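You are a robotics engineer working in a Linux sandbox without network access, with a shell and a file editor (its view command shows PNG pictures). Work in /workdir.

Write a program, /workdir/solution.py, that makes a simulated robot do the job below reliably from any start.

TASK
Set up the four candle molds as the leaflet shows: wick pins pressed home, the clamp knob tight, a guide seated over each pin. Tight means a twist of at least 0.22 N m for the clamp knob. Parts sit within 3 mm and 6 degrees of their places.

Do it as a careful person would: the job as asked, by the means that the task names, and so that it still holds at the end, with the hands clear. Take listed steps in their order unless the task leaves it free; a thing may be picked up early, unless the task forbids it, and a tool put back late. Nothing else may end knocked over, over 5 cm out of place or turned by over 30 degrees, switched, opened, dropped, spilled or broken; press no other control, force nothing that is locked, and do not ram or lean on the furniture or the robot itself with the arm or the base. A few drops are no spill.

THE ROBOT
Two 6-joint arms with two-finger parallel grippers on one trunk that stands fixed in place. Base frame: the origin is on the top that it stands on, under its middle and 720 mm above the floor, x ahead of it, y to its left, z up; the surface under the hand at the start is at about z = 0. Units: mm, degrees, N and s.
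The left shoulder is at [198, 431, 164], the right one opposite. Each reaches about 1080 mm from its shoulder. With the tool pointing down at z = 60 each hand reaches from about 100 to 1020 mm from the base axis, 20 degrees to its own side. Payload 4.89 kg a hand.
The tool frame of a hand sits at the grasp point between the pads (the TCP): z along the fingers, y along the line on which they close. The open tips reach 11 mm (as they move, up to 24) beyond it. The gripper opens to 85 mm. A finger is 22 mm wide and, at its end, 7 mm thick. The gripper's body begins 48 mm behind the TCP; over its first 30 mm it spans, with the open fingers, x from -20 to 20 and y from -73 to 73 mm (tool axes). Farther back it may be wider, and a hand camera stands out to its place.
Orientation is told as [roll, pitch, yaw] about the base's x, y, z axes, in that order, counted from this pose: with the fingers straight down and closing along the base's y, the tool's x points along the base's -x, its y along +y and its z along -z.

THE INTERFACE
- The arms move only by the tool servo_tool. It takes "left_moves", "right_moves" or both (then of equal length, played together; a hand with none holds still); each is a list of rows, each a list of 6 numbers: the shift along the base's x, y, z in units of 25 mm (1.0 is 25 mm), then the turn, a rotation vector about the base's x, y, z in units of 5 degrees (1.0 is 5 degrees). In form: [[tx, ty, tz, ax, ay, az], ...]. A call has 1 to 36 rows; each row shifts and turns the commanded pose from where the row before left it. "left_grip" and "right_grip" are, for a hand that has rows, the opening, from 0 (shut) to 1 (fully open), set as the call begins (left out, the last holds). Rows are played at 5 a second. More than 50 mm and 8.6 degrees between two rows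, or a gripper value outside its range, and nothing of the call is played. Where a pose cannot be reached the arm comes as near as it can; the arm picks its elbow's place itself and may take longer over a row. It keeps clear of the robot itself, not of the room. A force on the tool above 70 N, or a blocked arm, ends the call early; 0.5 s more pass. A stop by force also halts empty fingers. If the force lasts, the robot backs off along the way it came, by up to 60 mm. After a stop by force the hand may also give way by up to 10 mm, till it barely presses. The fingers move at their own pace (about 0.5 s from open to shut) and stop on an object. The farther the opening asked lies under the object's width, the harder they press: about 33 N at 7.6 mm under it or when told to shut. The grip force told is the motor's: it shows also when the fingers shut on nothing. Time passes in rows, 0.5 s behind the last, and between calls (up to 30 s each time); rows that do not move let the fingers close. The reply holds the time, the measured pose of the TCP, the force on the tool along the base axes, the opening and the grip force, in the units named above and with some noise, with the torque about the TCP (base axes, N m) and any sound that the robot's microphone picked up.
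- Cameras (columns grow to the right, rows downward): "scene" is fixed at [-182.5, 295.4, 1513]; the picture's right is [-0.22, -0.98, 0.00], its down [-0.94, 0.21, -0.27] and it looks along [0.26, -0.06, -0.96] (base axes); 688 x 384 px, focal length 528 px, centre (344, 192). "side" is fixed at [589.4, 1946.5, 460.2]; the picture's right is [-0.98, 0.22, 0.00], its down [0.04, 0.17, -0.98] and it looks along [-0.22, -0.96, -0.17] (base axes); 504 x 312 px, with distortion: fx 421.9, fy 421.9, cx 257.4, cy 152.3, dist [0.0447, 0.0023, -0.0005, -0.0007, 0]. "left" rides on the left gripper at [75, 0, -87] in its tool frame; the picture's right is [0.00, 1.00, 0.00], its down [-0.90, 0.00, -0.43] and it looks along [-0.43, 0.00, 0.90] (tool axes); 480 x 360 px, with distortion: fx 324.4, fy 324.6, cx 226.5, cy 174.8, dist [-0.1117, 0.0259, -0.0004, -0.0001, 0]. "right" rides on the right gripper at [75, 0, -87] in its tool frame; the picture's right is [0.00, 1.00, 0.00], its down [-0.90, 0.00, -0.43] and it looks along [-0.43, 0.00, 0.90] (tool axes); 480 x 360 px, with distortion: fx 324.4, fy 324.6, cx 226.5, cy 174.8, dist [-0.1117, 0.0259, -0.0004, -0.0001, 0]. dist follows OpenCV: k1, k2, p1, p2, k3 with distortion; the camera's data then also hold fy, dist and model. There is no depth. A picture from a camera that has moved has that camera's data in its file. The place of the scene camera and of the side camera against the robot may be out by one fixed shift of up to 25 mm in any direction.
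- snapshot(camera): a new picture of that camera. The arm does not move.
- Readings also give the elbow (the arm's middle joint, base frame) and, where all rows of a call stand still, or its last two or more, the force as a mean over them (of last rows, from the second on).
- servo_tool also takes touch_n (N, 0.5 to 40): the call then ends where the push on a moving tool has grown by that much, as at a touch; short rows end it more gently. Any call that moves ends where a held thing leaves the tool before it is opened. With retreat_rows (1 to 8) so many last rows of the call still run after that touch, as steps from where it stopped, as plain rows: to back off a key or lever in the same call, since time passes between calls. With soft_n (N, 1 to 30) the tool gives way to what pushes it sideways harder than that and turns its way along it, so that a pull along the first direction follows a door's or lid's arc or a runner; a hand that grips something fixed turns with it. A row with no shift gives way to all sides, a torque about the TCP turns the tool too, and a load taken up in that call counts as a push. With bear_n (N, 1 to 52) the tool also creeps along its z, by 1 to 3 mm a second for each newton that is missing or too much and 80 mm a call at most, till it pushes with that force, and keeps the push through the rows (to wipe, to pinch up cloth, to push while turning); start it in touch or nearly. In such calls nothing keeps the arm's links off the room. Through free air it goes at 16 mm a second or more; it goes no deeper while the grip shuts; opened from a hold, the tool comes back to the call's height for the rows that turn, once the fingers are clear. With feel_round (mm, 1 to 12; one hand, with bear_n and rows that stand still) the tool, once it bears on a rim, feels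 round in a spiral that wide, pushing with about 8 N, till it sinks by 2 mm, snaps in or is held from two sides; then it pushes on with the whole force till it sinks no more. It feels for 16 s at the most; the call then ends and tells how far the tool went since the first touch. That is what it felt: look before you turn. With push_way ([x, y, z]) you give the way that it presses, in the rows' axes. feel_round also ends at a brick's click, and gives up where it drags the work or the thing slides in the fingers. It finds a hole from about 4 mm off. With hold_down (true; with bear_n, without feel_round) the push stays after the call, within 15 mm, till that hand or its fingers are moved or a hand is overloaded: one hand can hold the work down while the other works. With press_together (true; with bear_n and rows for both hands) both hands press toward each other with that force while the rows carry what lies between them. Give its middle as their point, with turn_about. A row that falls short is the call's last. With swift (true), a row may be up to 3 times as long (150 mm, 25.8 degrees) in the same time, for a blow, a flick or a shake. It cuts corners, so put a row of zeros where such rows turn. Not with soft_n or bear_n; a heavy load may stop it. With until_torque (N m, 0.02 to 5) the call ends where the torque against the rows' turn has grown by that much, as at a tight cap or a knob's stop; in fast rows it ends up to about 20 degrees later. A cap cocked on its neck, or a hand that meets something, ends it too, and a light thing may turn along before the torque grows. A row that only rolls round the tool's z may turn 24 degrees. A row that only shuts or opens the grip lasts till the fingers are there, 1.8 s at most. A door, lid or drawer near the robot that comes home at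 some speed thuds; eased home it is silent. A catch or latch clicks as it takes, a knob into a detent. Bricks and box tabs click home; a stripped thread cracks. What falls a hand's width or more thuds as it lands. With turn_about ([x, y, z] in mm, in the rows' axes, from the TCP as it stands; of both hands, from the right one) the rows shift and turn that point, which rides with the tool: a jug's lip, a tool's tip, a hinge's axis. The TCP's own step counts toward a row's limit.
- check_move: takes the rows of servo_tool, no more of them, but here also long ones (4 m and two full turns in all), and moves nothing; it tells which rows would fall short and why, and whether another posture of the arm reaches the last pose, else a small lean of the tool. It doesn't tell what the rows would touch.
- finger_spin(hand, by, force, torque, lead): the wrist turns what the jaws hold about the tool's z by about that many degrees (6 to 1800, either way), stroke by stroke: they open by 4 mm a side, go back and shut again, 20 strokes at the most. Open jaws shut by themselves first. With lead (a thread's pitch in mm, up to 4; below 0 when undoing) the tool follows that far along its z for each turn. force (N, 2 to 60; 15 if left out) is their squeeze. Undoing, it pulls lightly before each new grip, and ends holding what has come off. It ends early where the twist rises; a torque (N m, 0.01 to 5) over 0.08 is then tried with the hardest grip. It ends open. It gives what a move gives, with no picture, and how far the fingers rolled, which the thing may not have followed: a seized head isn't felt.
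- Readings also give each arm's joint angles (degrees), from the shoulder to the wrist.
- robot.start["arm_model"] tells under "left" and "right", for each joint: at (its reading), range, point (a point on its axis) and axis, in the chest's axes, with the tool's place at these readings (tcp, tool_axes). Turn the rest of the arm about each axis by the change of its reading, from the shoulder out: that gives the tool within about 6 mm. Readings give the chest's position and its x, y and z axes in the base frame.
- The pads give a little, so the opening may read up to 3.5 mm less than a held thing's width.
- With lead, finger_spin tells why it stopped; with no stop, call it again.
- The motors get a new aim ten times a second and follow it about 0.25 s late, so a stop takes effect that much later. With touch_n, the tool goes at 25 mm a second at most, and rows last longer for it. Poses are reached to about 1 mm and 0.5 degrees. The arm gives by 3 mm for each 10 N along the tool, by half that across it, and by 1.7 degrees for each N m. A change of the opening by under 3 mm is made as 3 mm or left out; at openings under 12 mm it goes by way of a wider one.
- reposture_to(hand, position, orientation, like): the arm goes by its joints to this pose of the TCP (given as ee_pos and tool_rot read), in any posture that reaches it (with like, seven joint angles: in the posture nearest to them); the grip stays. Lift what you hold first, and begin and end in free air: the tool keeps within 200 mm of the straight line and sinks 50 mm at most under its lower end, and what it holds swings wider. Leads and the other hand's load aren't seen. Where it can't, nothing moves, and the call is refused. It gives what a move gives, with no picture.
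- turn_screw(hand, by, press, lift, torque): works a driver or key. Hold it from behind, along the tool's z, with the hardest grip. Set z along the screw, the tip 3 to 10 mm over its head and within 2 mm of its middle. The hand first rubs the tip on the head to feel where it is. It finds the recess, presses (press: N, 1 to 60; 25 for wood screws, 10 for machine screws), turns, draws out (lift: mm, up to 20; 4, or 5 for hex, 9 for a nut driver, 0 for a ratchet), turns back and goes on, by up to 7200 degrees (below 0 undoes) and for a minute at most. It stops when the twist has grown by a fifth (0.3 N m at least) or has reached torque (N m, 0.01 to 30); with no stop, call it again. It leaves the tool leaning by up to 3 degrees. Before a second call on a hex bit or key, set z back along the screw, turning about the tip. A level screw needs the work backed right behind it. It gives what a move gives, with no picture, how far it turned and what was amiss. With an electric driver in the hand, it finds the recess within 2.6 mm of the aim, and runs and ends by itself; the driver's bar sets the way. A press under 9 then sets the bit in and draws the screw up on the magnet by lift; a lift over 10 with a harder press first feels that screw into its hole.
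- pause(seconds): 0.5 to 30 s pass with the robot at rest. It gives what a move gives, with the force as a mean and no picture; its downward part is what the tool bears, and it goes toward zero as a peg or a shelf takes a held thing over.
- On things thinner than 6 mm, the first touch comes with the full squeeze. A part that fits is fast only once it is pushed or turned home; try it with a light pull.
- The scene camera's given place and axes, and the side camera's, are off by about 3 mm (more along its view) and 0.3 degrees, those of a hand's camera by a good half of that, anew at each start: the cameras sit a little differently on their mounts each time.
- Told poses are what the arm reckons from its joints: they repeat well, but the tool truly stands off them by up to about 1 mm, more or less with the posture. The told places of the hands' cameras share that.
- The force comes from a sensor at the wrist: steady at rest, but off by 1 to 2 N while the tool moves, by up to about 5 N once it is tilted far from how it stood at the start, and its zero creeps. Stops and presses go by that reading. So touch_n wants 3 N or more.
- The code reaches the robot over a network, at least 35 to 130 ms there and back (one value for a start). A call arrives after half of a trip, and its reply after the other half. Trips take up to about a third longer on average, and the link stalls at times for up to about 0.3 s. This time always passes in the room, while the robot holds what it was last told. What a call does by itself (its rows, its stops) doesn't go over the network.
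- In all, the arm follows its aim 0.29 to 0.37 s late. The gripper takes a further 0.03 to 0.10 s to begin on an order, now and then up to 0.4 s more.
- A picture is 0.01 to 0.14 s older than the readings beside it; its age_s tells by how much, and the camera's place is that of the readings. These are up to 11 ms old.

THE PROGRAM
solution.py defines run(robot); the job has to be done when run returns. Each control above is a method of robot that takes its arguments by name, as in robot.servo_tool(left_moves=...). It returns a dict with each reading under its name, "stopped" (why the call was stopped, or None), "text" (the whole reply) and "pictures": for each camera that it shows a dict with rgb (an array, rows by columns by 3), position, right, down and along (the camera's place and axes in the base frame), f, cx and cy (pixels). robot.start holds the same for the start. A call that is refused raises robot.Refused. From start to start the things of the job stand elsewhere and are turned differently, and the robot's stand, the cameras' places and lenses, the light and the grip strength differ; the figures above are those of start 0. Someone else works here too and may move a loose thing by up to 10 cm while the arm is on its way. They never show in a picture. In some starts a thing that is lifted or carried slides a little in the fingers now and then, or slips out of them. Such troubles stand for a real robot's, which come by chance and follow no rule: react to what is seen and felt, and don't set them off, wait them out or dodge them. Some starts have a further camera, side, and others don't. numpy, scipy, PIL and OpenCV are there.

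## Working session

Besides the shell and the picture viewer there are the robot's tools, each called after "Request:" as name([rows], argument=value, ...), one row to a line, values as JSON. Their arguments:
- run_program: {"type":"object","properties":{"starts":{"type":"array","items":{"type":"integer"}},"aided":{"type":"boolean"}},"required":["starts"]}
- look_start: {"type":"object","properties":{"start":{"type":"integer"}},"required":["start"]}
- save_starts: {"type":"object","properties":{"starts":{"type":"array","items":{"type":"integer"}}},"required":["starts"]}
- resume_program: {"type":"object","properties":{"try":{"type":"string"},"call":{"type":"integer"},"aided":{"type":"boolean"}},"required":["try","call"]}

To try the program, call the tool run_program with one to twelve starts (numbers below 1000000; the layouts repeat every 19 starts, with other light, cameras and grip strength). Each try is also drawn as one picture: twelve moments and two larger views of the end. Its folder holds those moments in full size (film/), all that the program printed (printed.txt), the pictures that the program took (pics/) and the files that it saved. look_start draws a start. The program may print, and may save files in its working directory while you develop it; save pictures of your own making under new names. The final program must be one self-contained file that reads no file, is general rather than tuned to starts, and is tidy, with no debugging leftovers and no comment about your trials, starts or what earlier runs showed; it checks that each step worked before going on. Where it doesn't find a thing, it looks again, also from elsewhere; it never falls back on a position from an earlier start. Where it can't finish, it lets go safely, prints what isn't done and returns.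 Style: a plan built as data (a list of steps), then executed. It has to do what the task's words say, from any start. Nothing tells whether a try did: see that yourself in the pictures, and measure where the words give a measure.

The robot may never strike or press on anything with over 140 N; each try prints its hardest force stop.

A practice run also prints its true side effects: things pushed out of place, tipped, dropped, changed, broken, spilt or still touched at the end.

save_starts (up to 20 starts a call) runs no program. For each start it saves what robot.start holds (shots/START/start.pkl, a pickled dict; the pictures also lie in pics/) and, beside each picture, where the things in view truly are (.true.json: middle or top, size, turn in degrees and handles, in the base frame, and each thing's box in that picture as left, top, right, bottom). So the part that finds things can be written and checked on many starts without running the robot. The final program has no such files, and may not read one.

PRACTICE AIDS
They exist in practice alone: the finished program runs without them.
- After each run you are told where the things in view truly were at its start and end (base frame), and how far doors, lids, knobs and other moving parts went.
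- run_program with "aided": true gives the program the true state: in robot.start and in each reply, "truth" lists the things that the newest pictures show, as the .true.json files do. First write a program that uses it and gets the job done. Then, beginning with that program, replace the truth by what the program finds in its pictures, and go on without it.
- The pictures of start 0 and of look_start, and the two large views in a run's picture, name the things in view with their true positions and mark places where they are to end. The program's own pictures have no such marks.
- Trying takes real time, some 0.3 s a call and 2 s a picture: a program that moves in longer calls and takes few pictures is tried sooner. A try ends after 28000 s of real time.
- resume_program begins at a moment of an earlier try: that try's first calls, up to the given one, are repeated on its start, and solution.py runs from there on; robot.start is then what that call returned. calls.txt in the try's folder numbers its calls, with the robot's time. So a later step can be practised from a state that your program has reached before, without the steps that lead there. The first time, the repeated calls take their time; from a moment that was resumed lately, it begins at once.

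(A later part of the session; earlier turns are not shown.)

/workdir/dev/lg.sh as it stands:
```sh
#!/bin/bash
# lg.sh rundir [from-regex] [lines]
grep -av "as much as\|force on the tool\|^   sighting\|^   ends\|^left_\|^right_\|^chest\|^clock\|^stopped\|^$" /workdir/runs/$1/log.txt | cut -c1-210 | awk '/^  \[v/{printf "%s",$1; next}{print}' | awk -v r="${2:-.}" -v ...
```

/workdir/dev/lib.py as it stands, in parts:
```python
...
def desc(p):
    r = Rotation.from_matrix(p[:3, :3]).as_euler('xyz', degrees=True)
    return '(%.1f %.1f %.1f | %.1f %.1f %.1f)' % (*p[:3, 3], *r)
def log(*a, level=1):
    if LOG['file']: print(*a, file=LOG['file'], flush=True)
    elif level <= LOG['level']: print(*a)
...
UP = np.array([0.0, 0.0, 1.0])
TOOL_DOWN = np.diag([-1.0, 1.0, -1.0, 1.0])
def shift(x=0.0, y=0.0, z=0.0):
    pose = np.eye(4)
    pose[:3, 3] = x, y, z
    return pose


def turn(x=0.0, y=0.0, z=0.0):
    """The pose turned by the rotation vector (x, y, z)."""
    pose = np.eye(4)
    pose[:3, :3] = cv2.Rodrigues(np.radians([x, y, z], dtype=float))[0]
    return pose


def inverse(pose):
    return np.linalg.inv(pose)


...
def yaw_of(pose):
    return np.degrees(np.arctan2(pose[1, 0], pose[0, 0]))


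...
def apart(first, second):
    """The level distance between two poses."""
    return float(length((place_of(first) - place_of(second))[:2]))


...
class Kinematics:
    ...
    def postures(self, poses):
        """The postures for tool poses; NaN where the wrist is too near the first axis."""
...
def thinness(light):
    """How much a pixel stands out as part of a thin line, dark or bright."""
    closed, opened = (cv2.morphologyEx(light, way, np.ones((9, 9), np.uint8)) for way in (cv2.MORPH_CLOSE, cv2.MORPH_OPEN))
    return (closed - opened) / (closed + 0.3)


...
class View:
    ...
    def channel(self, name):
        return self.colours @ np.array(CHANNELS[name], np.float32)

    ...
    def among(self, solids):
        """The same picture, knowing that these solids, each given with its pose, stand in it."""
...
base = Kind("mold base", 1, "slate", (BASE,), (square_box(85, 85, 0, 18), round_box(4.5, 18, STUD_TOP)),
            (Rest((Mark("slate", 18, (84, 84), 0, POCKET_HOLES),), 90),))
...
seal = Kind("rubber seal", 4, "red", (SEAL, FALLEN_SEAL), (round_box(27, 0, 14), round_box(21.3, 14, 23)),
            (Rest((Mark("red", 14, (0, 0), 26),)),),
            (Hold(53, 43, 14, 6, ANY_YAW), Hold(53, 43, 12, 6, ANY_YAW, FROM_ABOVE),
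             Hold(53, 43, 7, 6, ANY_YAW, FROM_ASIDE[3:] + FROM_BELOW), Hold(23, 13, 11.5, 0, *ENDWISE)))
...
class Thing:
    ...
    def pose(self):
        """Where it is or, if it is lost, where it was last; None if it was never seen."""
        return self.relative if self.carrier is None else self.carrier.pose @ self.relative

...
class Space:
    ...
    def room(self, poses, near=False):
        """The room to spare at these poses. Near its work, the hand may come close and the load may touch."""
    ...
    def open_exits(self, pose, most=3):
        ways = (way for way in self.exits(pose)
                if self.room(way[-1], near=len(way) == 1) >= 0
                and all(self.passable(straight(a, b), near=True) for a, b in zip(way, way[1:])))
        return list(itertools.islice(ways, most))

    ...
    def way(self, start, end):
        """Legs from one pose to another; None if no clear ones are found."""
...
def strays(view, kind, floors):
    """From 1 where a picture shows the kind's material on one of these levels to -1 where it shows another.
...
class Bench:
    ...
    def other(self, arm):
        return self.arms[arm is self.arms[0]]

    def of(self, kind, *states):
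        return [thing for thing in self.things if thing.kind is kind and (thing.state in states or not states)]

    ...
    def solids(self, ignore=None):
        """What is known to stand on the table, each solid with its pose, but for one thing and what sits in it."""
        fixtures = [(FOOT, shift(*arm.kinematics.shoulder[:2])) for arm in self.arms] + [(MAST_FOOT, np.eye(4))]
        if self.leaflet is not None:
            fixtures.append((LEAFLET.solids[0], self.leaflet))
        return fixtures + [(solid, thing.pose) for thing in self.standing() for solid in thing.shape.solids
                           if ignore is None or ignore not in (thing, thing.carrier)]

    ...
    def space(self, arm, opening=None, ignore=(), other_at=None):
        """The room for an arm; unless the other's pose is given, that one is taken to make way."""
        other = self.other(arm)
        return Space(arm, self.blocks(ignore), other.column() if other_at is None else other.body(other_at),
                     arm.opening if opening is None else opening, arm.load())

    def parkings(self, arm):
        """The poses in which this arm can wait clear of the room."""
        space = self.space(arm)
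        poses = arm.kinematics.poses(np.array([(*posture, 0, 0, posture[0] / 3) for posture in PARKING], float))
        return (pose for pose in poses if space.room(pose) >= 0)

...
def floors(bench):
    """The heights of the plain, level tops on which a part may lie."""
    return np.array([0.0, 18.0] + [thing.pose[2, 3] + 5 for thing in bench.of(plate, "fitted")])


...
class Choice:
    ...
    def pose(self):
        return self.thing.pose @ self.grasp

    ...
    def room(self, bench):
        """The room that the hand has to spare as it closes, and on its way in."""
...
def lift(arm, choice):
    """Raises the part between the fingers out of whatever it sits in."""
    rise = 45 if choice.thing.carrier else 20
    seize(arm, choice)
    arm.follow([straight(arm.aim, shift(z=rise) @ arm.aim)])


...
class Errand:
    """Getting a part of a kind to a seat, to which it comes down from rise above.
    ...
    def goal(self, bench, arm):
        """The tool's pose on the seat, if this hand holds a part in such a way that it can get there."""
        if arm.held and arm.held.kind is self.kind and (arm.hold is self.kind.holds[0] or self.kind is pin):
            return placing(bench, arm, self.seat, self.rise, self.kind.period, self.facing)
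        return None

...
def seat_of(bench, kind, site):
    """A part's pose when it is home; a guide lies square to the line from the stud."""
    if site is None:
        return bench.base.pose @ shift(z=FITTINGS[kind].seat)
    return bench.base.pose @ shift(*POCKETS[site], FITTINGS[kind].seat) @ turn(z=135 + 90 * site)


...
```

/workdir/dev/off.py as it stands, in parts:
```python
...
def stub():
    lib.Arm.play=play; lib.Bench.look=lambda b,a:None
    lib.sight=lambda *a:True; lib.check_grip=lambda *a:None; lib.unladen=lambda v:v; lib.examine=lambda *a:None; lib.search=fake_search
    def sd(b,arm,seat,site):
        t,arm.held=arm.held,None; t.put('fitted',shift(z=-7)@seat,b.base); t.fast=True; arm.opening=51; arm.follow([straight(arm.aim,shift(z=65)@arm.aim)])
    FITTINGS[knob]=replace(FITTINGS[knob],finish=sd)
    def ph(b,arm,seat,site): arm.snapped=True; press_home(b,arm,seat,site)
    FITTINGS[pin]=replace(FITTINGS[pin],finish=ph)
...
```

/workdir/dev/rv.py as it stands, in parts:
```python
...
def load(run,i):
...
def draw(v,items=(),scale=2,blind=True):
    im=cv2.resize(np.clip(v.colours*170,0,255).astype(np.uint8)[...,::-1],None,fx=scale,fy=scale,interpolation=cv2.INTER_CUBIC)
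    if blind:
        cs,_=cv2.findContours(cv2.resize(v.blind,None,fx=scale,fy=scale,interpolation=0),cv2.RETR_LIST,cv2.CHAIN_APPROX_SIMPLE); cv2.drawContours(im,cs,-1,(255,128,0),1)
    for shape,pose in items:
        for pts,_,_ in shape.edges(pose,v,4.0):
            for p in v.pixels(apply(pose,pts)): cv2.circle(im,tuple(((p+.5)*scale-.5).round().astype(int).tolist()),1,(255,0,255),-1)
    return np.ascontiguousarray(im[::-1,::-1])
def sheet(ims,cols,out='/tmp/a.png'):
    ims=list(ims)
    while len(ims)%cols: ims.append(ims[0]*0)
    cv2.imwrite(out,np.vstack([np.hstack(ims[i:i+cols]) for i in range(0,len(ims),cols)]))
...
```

View /tmp/a.png

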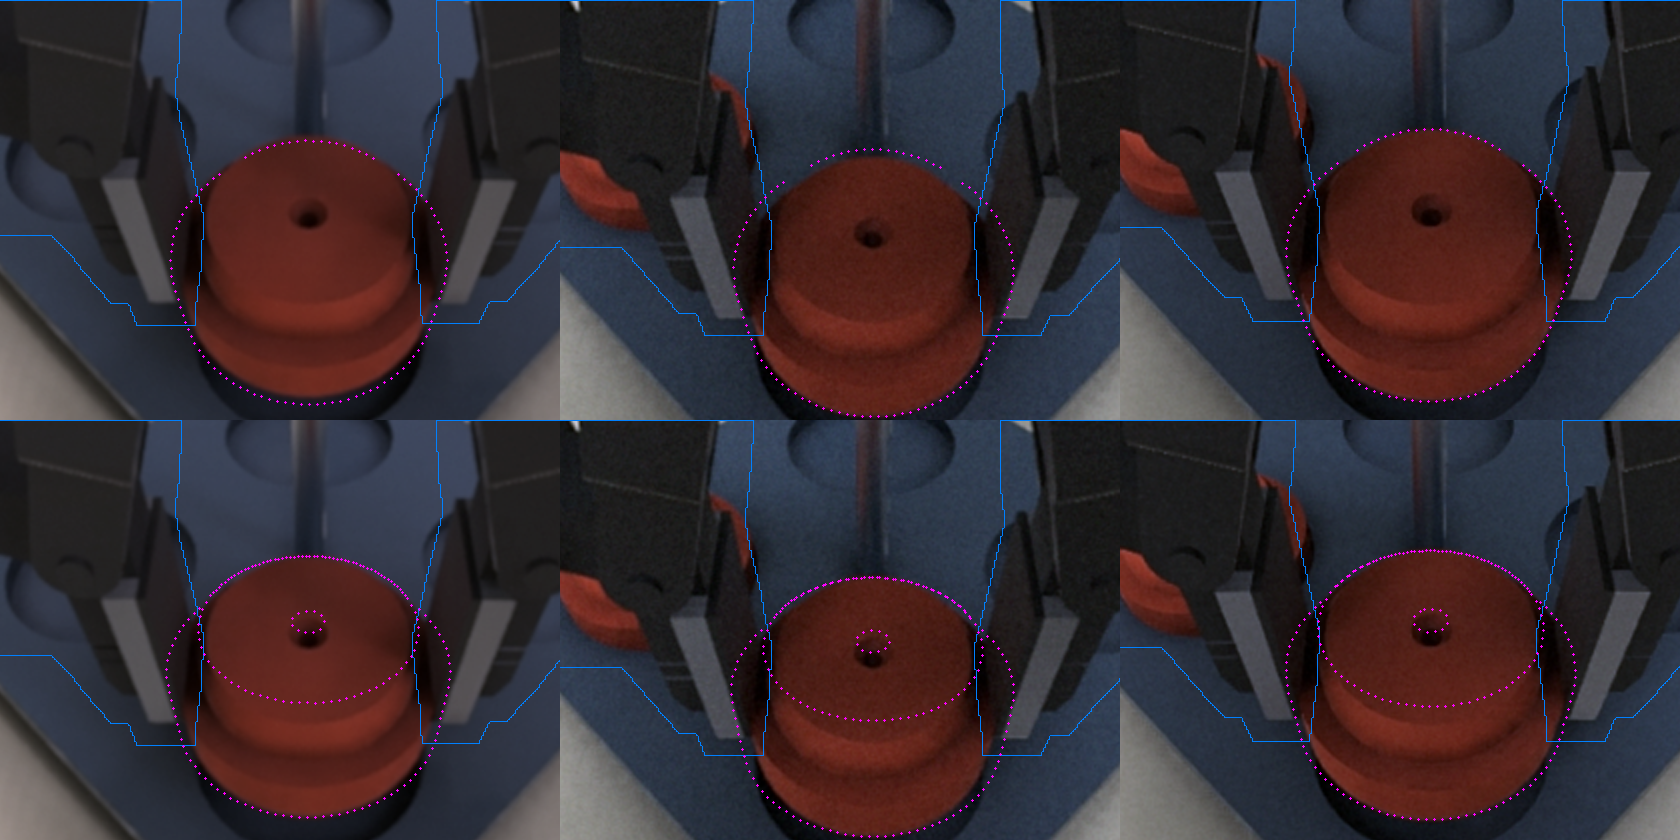

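```bash
cd /workdir/dev; cat > /tmp/o.py <<'E'
import sys; sys.path.insert(0,'/workdir/dev')
from rv import *
b,arm,v=load('029_start26',27); b.side=-595; stub()
t=min(b.of(seal,'loose'),key=lambda t:apart(t.pose,arm.pose))
arm.pose=arm.aim=shift(335.1,405.6,29)@turn(z=30.3)@TOOL_DOWN
arm.opening=49.9
c=Choice(arm,t,seal.holds[0],inverse(t.pose)@arm.pose,UP,77); lift(arm,c)
o=b.other(arm); print(desc(o.pose@TOOL_DOWN), arm.kinematics.postures(arm.pose), o.kinematics.postures(o.pose))
print('alone exits',len(b.space(arm).open_exits(arm.aim)),'with other',len(b.space(arm,other_at=o.aim).open_exits(arm.aim)), b.space(arm,other_at=o.aim).room(arm.aim,near=True), b.space(arm).room(arm.aim,near=True))
for p in b.parkings(o): print(o.kinematics.postures(p).round(), b.space(arm,other_at=p).room(arm.aim,near=True), len(b.space(arm,other_at=p).open_exits(arm.aim)), b.space(o,other_at=arm.aim).way(o.aim,p) is not None)
e=Errand(seal,seat_of(b,seal,1),24,yaw_of(b.base.pose)+225+90); print(e.goal(b,arm))
E
OMP_NUM_THREADS=1 python3 /tmp/o.py
```

```text
(-218.6 736.0 382.3 | 0.0 0.1 99.7) [[ 62.73 860.01 127.    -0.    -0.    32.43]] [[-149.88  400.    460.3     0.06    0.08  -50.18]]
alone exits 0 with other 0 44.36218152992238 44.36218152992238
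[[-110.  400.  460.   -0.   -0.  -37.]] -11.357016771490478 0 False
[[-70. 380. 460.  -0.  -0. -23.]] -71.11224630814061 0 False
[[-150.  400.  460.   -0.   -0.  -50.]] 44.36218152992238 0 True
[[-40. 400. 460.  -0.  -0. -13.]] -7.394875013861466 0 False
[[-20. 380. 480.  -0.  -0.  -7.]] 43.42033819531105 0 False
[[ -5. 380. 480.  -0.  -0.  -2.]] 18.745846496607612 0 False
[[-10. 600. 480.  -0.  -0.  -3.]] 24.021905923408696 0 False
[[-10. 330. 600.  -0.  -0.  -3.]] 44.36218152992238 0 False
[[ 15. 600. 500.  -0.  -0.   5.]] 44.36218152992238 0 False
None
```

```bash
cd /workdir/dev; for f in ../runs/02[5-9]*/log.txt; do awk -v f=$f '/^take/{t=$0; inj=0} /INJECT/{inj=1} /^   stop/{s=$0} /^  closed/{c=$2" "$3} /has left|slipped/{if(!inj){sub(/.*\): /,"",s); print substr(f,9,12), substr(t,6,62),"|",c,"|",substr(s,length(s)-75); w=1}} /^  found/{if(w){print "      ",$0; w=0}}' $f; done | cut -c1-200
```

```text
026_start21/ wick pin right (274.0 -101.1 74.0 | 0.0 0.0 140.4) 390.5 | 3.1 26.4 | e is now the 0.0 (273.1 -102.1 211.5 | 0.0 0.0 140.0) [-0.3  0.2 -1.1] 406.6
026_start24/ rubber seal left (344.8 480.0 28.3 | 0.0 0.0 59.9) 415.0 | 48.0 22.1 |  is now the  42.8 (316.4 158.2 52.0 | 0.1 -0.3 105.3) [ 0.1 -0.1  0.3] 448.3
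026_start25/ rubber seal left (236.0 518.7 28.8 | 0.0 15.0 15.0) 282.6 | 48.8 21.7 | the reading 43.1 (354.3 480.2 90.4 | -1.7 14.6 -15.9) [-0.1  2.   0.9] 303.6
026_start27/ rubber seal left (208.5 431.4 27.2 | 0.0 30.0 -30.0) 214.4 | 47.1 13.8 | is now the 42.9 (328.2 386.7 177.6 | -0.1 30.1 -30.3) [-1.2  1.   0. ] 280.3
026_start34/ rubber seal left (255.1 148.9 28.3 | 0.0 0.0 105.0) 119.3 | 48.4 19.8 | is now the 43.1 (310.7 33.3 121.1 | -0.5 -0.5 -132.0) [ 0.  -0.6  0.4] 154.2
028_start21/ mold tube left (345.0 360.2 70.6 | 0.0 0.0 150.3) 0 78.0 [0. 0 | 53.5 30.6 | is now the 42.0 (390.2 300.1 143.3 | -0.3 -0.6 134.7) [ 0.9  1.1 -0.2] 956.8
         found mold tube (366.8 320.7 24.5 | -0.0 -87.4 -40.0) 87
028_start33/ mold tube left (291.1 392.4 70.6 | 0.0 0.0 -75.0) 0 78.0 [0. 0 | 52.4 36.7 |  is now the  42.5 (289.9 391.1 221.5 | 0.0 0.0 -74.9) [ 0.1  0.1 -0.5] 657.5
         found mold tube (187.4 472.9 24.0 | 0.0 -86.5 89.1) 87
028_start33/ mold tube left (310.2 269.0 33.3 | 19.8 40.2 -4.6) 1 78.0 [0.  | 54.1 40.7 |  is now the  41.5 (310.0 269.4 85.2 | 19.9 40.0 -4.7) [ 0.3 -1.4 -0.8] 701.2
         found mold tube (256.0 296.6 24.5 | -0.0 -87.0 162.3) 87
028_start33/ pin guide right (471.6 -78.8 25.7 | 0.0 0.0 -44.1) 0 80.0 [0.  | 56.1 34.3 | e is now th 46.2 (420.6 -135.0 117.6 | 0.0 0.4 -44.6) [ 0.9 -0.2 -0.1] 880.3
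         found pin guide (361.2 -139.5 19.6 | 179.8 -0.1 97.7) 180
029_start24/ rubber seal left (401.3 52.3 28.3 | 0.0 0.0 90.0) 0 77.0 [0. 0 | 47.2 21.4 | s now the  43.2 (401.4 52.8 48.5 | -0.4 -0.2 89.5) [-0.53  0.46  0.18] 140.4
         found rubber seal (400.9 52.6 0.0 | 0.0 0.0 112.2) 0 TRUE off [ 1. -1.  1.] tilt 0
029_start31/ wick pin right (195.4 -0.9 74.0 | 0.0 0.0 59.7) 0 28.0 [0. 0.  | 3.3 31.5 | pose is now th 0.0 (231.1 149.5 230.2 | 0.1 0.1 50.6) [-0.6 -0.2 -0.2] 619.0
         found wick pin (295.7 138.4 17.2 | -0.0 -87.9 -2.1) 88 TRUE off [ -9. 125.  56.] tilt 0
029_start36/ rubber seal left (374.3 279.0 28.3 | 0.0 0.0 135.0) 0 77.0 [0. | 49.0 18.9 | e is now the 43.3 (377.7 275.9 189.4 | 0.1 0.0 122.9) [-0.3  0.5 -0.5] 132.9
         found rubber seal (377.9 271.8 0.0 | 0.0 0.0 -0.0) 0 TRUE off [0. 1. 0.] tilt 0
029_start36/ rubber seal left (521.0 296.8 28.9 | 0.9 -29.2 86.2) 2 77.0 [- | 49.0 18.8 |  is now the 43.3 (430.3 334.8 179.3 | 4.4 53.7 117.9) [ 0.2 -1.2  5.1] 988.1
         found rubber seal (620.4 322.8 23.3 | 179.8 -0.7 0.0) 179 TRUE off [0. 1. 0.] tilt 180
029_start36/ rubber seal left (610.3 322.8 26.2 | -0.2 -45.7 0.2) 2 77.0 [- | 48.6 18.9 |  is now the 43.7 (574.5 310.6 175.2 | -14.5 -15.1 43.2) [0.3 0.  2. ] 1132.8
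```

```bash
cd /workdir/dev; for s in 24 25 30 31; do echo "--- $s"; ./lg.sh 029_start$s "wick pin has left" 16 | cut -c1-190; done
```

```text
--- 24
!! insert wick pin 4: the wick pin has left the right hand
== find what is lost 854 real 1101 cpu 44
  examine [303. -52. 218.]
[v065[v066[v067[v068  sight pin rack (1.0 0.1 0.0 | 0.0 0.0 -0.1) 1.0 1.0
  sight pin guide (0.7 0.5 0.0 | 0.0 0.0 -0.2) 0.88 0.82
   backed wick pin 10 [0.15 0.11 0.1 ]
[v069[v070  examine [520.  97.   0.]
[v071[v072[v073[v074  sight pin guide (-0.6 -1.2 0.0 | 0.0 0.0 -0.1) 0.94 1.0
   backed wick pin 23 [0.17 0.17 0.17]
   fit wick pin (517.4 18.2 7.9 | 96.5 53.3 -178.8) 94 0.74 0.93 250 True
   fit wick pin (525.4 132.6 0.1 | 85.9 -20.7 -2.5) 86 0.73 0.93 250 True
   fit wick pin (526.3 152.3 -0.0 | 67.9 80.1 -25.7) 86 0.7 0.92 247 True
  found wick pin (525.4 132.7 2.0 | 0.0 -86.1 86.0) 86 TRUE off [-205.  167.   69.] tilt 0
== insert wick pin 4 963 real 1203 cpu 47
take wick pin left (506.3 47.9 30.8 | 30.3 9.1 -86.5) 2 15.0 [0.9 0.5 0. ] 963.0
[v075  sight wick pin (0.0 -4.5 -0.0 | -1.7 -0.0 -0.1) 0.53 1.0
--- 25
!! insert wick pin 2: the wick pin has left the right hand
== find what is lost 445 real 549 cpu 16
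  examine [212.  -2. 217.]
[v040[v041[v042[v043  sight pin rack (0.5 -0.3 0.0 | 0.0 0.0 -0.1) 0.96 1.0
  sight rubber seal (1.0 -0.0 0.0 | 0.0 0.0 -0.0) 1.0 0.52
  sight pin guide (0.4 0.7 0.0 | 0.0 0.0 -0.2) 0.94 1.0
  sight pin guide (0.9 -0.9 0.0 | 0.0 0.0 0.3) 0.9 1.0
   backed wick pin 10 [0.1  0.09 0.08]
   stop right stopped in row 10 (right hand): the arm was blocked (forearm on something outside); the co 84.7 (223.2 -64.2 305.3 | -1.7 22.1 -90.7) [-1.1  0.2 -1.2] 476.4
!! find what is lost: the right arm was stopped: stopped in row 10 (right hand): the arm was blocked (forearm on something outside); the commanded pose is now the measured one
== find what is lost 476 real 580 cpu 17
  examine [212.  -2. 217.]
[v044[v045[v046[v047  sight pin rack (-0.6 0.4 0.0 | 0.0 0.0 -0.1) 0.98 1.0
  sight rubber seal (0.6 -0.3 0.0 | 0.0 0.0 -0.0) 1.0 0.58
  sight pin guide (-0.0 -0.6 0.0 | 0.0 0.0 0.0) 0.97 1.0
   backed wick pin 15 [0.1  0.09 0.08]
--- 30
!! insert wick pin 1: the wick pin has left the right hand
== find what is lost 504 real 576 cpu 32
  examine [ 297. -224.  218.]
[v042[v043[v044[v045  sight mold base (-0.2 -0.2 0.0 | 0.0 0.0 0.0) 0.96 0.98
  sight rubber seal (1.4 0.0 0.0 | 0.0 0.0 -0.0) 1.0 0.39
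  sight rubber seal (-0.5 -0.1 0.0 | 0.0 0.0 -0.0) 1.0 0.56
  sight rubber seal (1.3 -0.3 0.0 | 0.0 0.0 0.0) 1.0 0.54
  sight rubber seal (0.6 0.0 0.0 | 0.0 0.0 0.0) 1.0 0.53
  sight clamp knob (0.3 -1.0 0.0 | 0.0 0.0 -2.2) 0.66 0.9
  sight pin guide (-1.1 -0.3 0.0 | 0.0 0.0 1.0) 0.89 1.0
   backed wick pin 1 [0. 0. 0.]
[v046[v047  examine [ 315. -293.    0.]
[v048[v049[v050[v051  sight mold base (0.0 0.0 0.0 | 0.0 0.0 -0.1) 0.98 0.63
  sight pin rack (-1.3 0.4 0.0 | 0.0 0.0 -0.2) 1.0 1.0
  sight rubber seal (1.4 0.3 0.0 | 0.0 0.0 0.0) 1.0 0.36
  sight rubber seal (-0.3 -0.0 0.0 | 0.0 0.0 0.0) 1.0 0.58
--- 31
!! insert wick pin 3: the wick pin has left the right hand
== find what is lost 619 real 780 cpu 59
  examine [231. 150. 218.]
[v051[v052[v053[v054  sight mold base (-1.0 -0.4 0.0 | 0.0 0.0 -0.0) 0.98 0.94
  sight rubber seal (-0.1 -0.4 0.0 | 0.0 0.0 0.0) 1.0 0.55
  sight rubber seal (0.4 1.3 0.0 | 0.0 0.0 0.0) 1.0 0.4
  sight pin guide (0.4 0.8 0.0 | 0.0 0.0 -0.1) 0.92 1.0
   backed wick pin 27 [0.11 0.09 0.08]
[v055[v056[v057  examine [413. 179.   0.]
[v058[v059[v060[v061  sight mold base (0.5 -0.3 0.0 | 0.0 0.0 0.2) 0.98 0.42
  sight rubber seal (-0.9 -0.1 0.0 | 0.0 0.0 -0.0) 1.0 0.56
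  sight rubber seal (0.2 0.5 0.0 | 0.0 0.0 0.0) 1.0 0.6
  sight clamp knob (0.4 -0.1 0.0 | 0.0 0.0 -0.5) 0.84 1.0
  sight pin guide (0.0 -0.3 0.0 | 0.0 0.0 -0.2) 0.95 1.0
   backed wick pin 11 [-0.41 -0.42 -0.44]
  examine [ -2. 342.   0.]
```

```bash
cd /workdir/dev; cat > /tmp/o.py <<'E'
import sys; sys.path.insert(0,'/workdir/dev')
from rv import *
ims=[]
for run,i in (('029_start24',65),('029_start25',40),('029_start30',48),('029_start31',51)):
    for j in range(i,i+3):
        b,arm,v=load(run,j); im=draw(v,[],1)
        if j==i: print(run,[(t['centre'],t['tilt'],t['yaw']) for t in v.truth if t['name']=='wick pin' and t['tilt']>3])
        ims.append(im)
sheet(ims,3)
E
OMP_NUM_THREADS=1 python3 /tmp/o.py
```

```text
029_start24 []
029_start25 [([219.0, 50.0, 29.0], 100, 10.0)]
029_start30 [([318.0, -319.0, 11.0], 100, -170.0)]
029_start31 []
```

View /tmp/a.png

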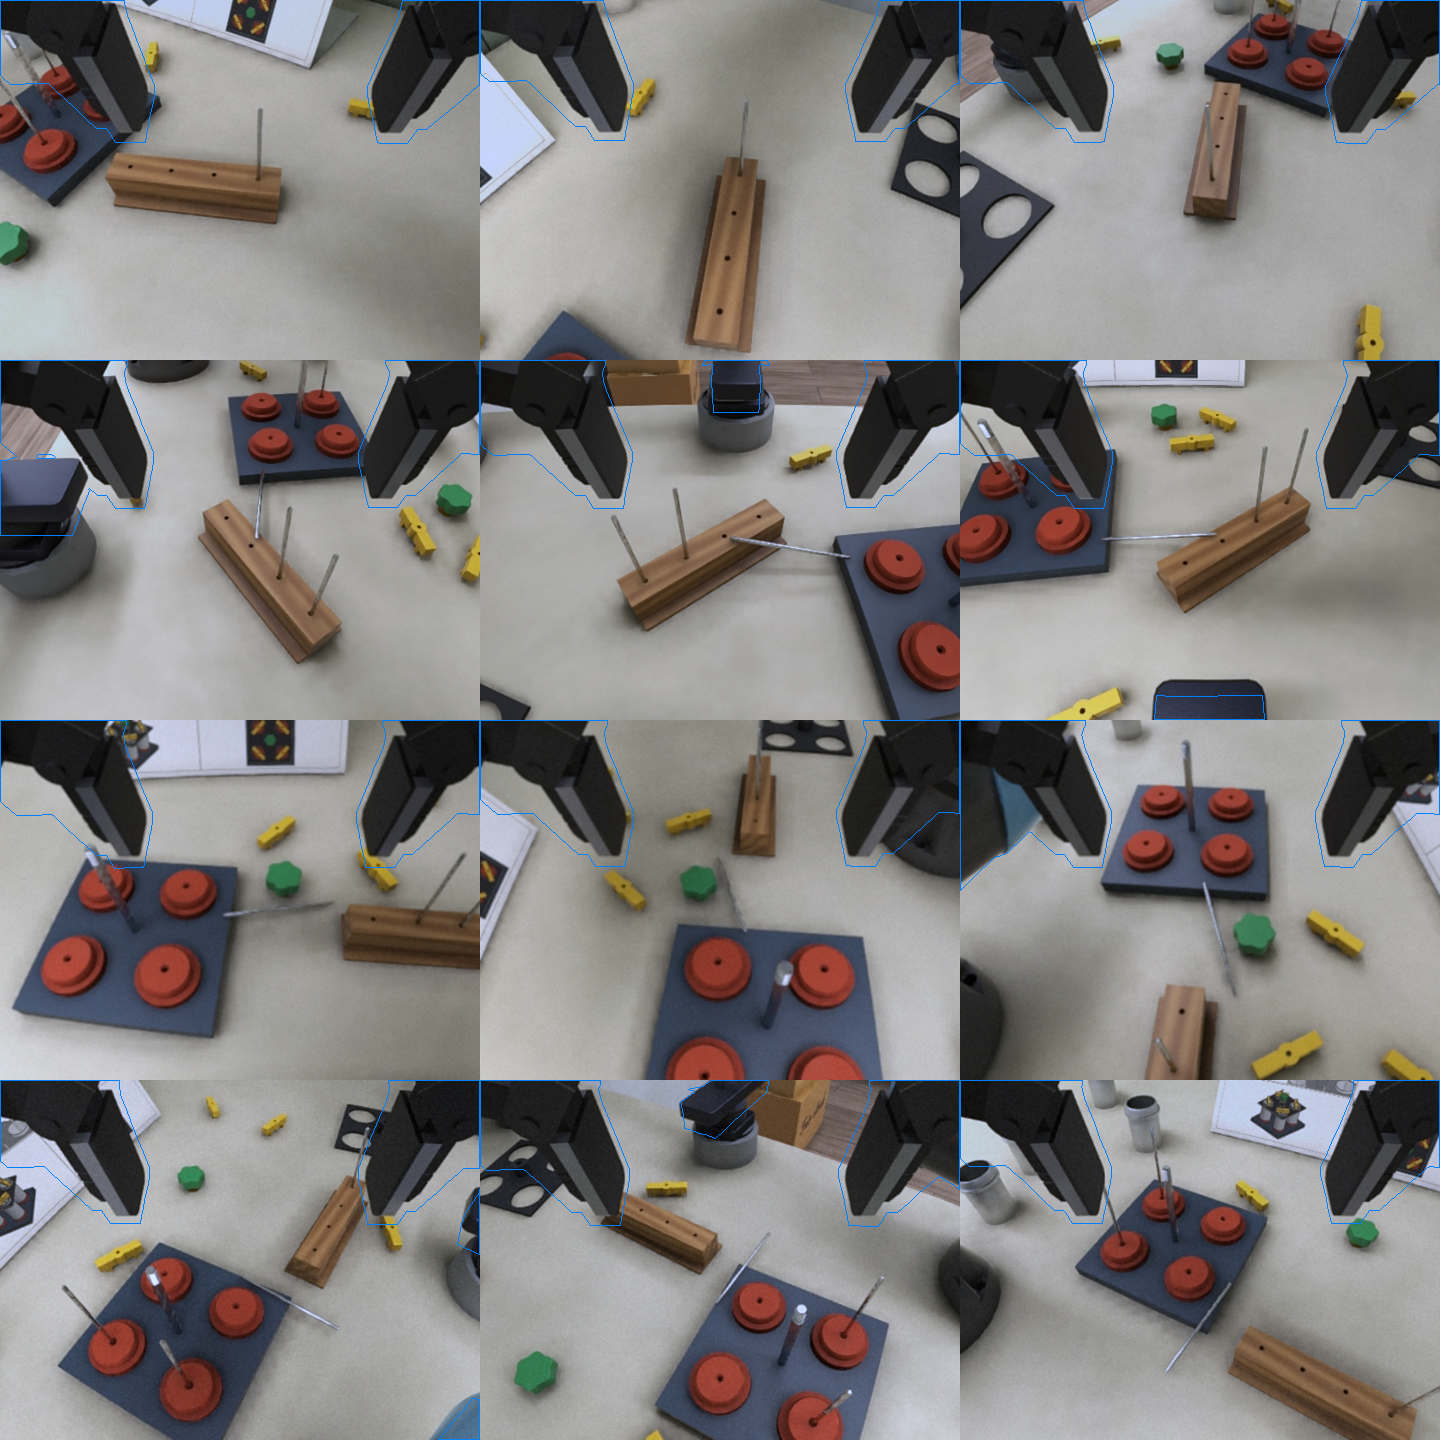

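```bash
cd /workdir/dev; cat > /tmp/o.py <<'E'
import sys; sys.path.insert(0,'/workdir/dev')
from rv import *
def ridges(light,sigma=1.3):
    L=cv2.GaussianBlur(np.log(light+0.15),(0,0),sigma)
    xx,yy,xy=(cv2.Sobel(L,-1,*o,ksize=3)/4 for o in ((2,0),(0,2),(1,1)))
    gx,gy=(cv2.Sobel(L,-1,*o,ksize=3)/8 for o in ((1,0),(0,1)))
    an=np.hypot(xx-yy,2*xy)*sigma**2
    return an,an-0.8*sigma*np.hypot(gx,gy)
ims=[]
for run,j in (('029_start25',40),('029_start30',49),('029_start31',51),('029_start30',48)):
    b,arm,v=load(run,j); v2=v.among(b.solids()); s=strays(v2,pin,floors(b))
    g=lambda a:cv2.cvtColor(np.clip(a*255,0,255).astype(np.uint8)[::-1,::-1].copy(),cv2.COLOR_GRAY2BGR)
    a,c=ridges(v.channel('light'))
    ims+=[g(s/2+.5),g(thinness(cv2.GaussianBlur(v.channel('light'),(0,0),.7))*4),g(c*12)]
sheet(ims,3)
E
OMP_NUM_THREADS=1 python3 /tmp/o.py
```

```text
(no output)
```

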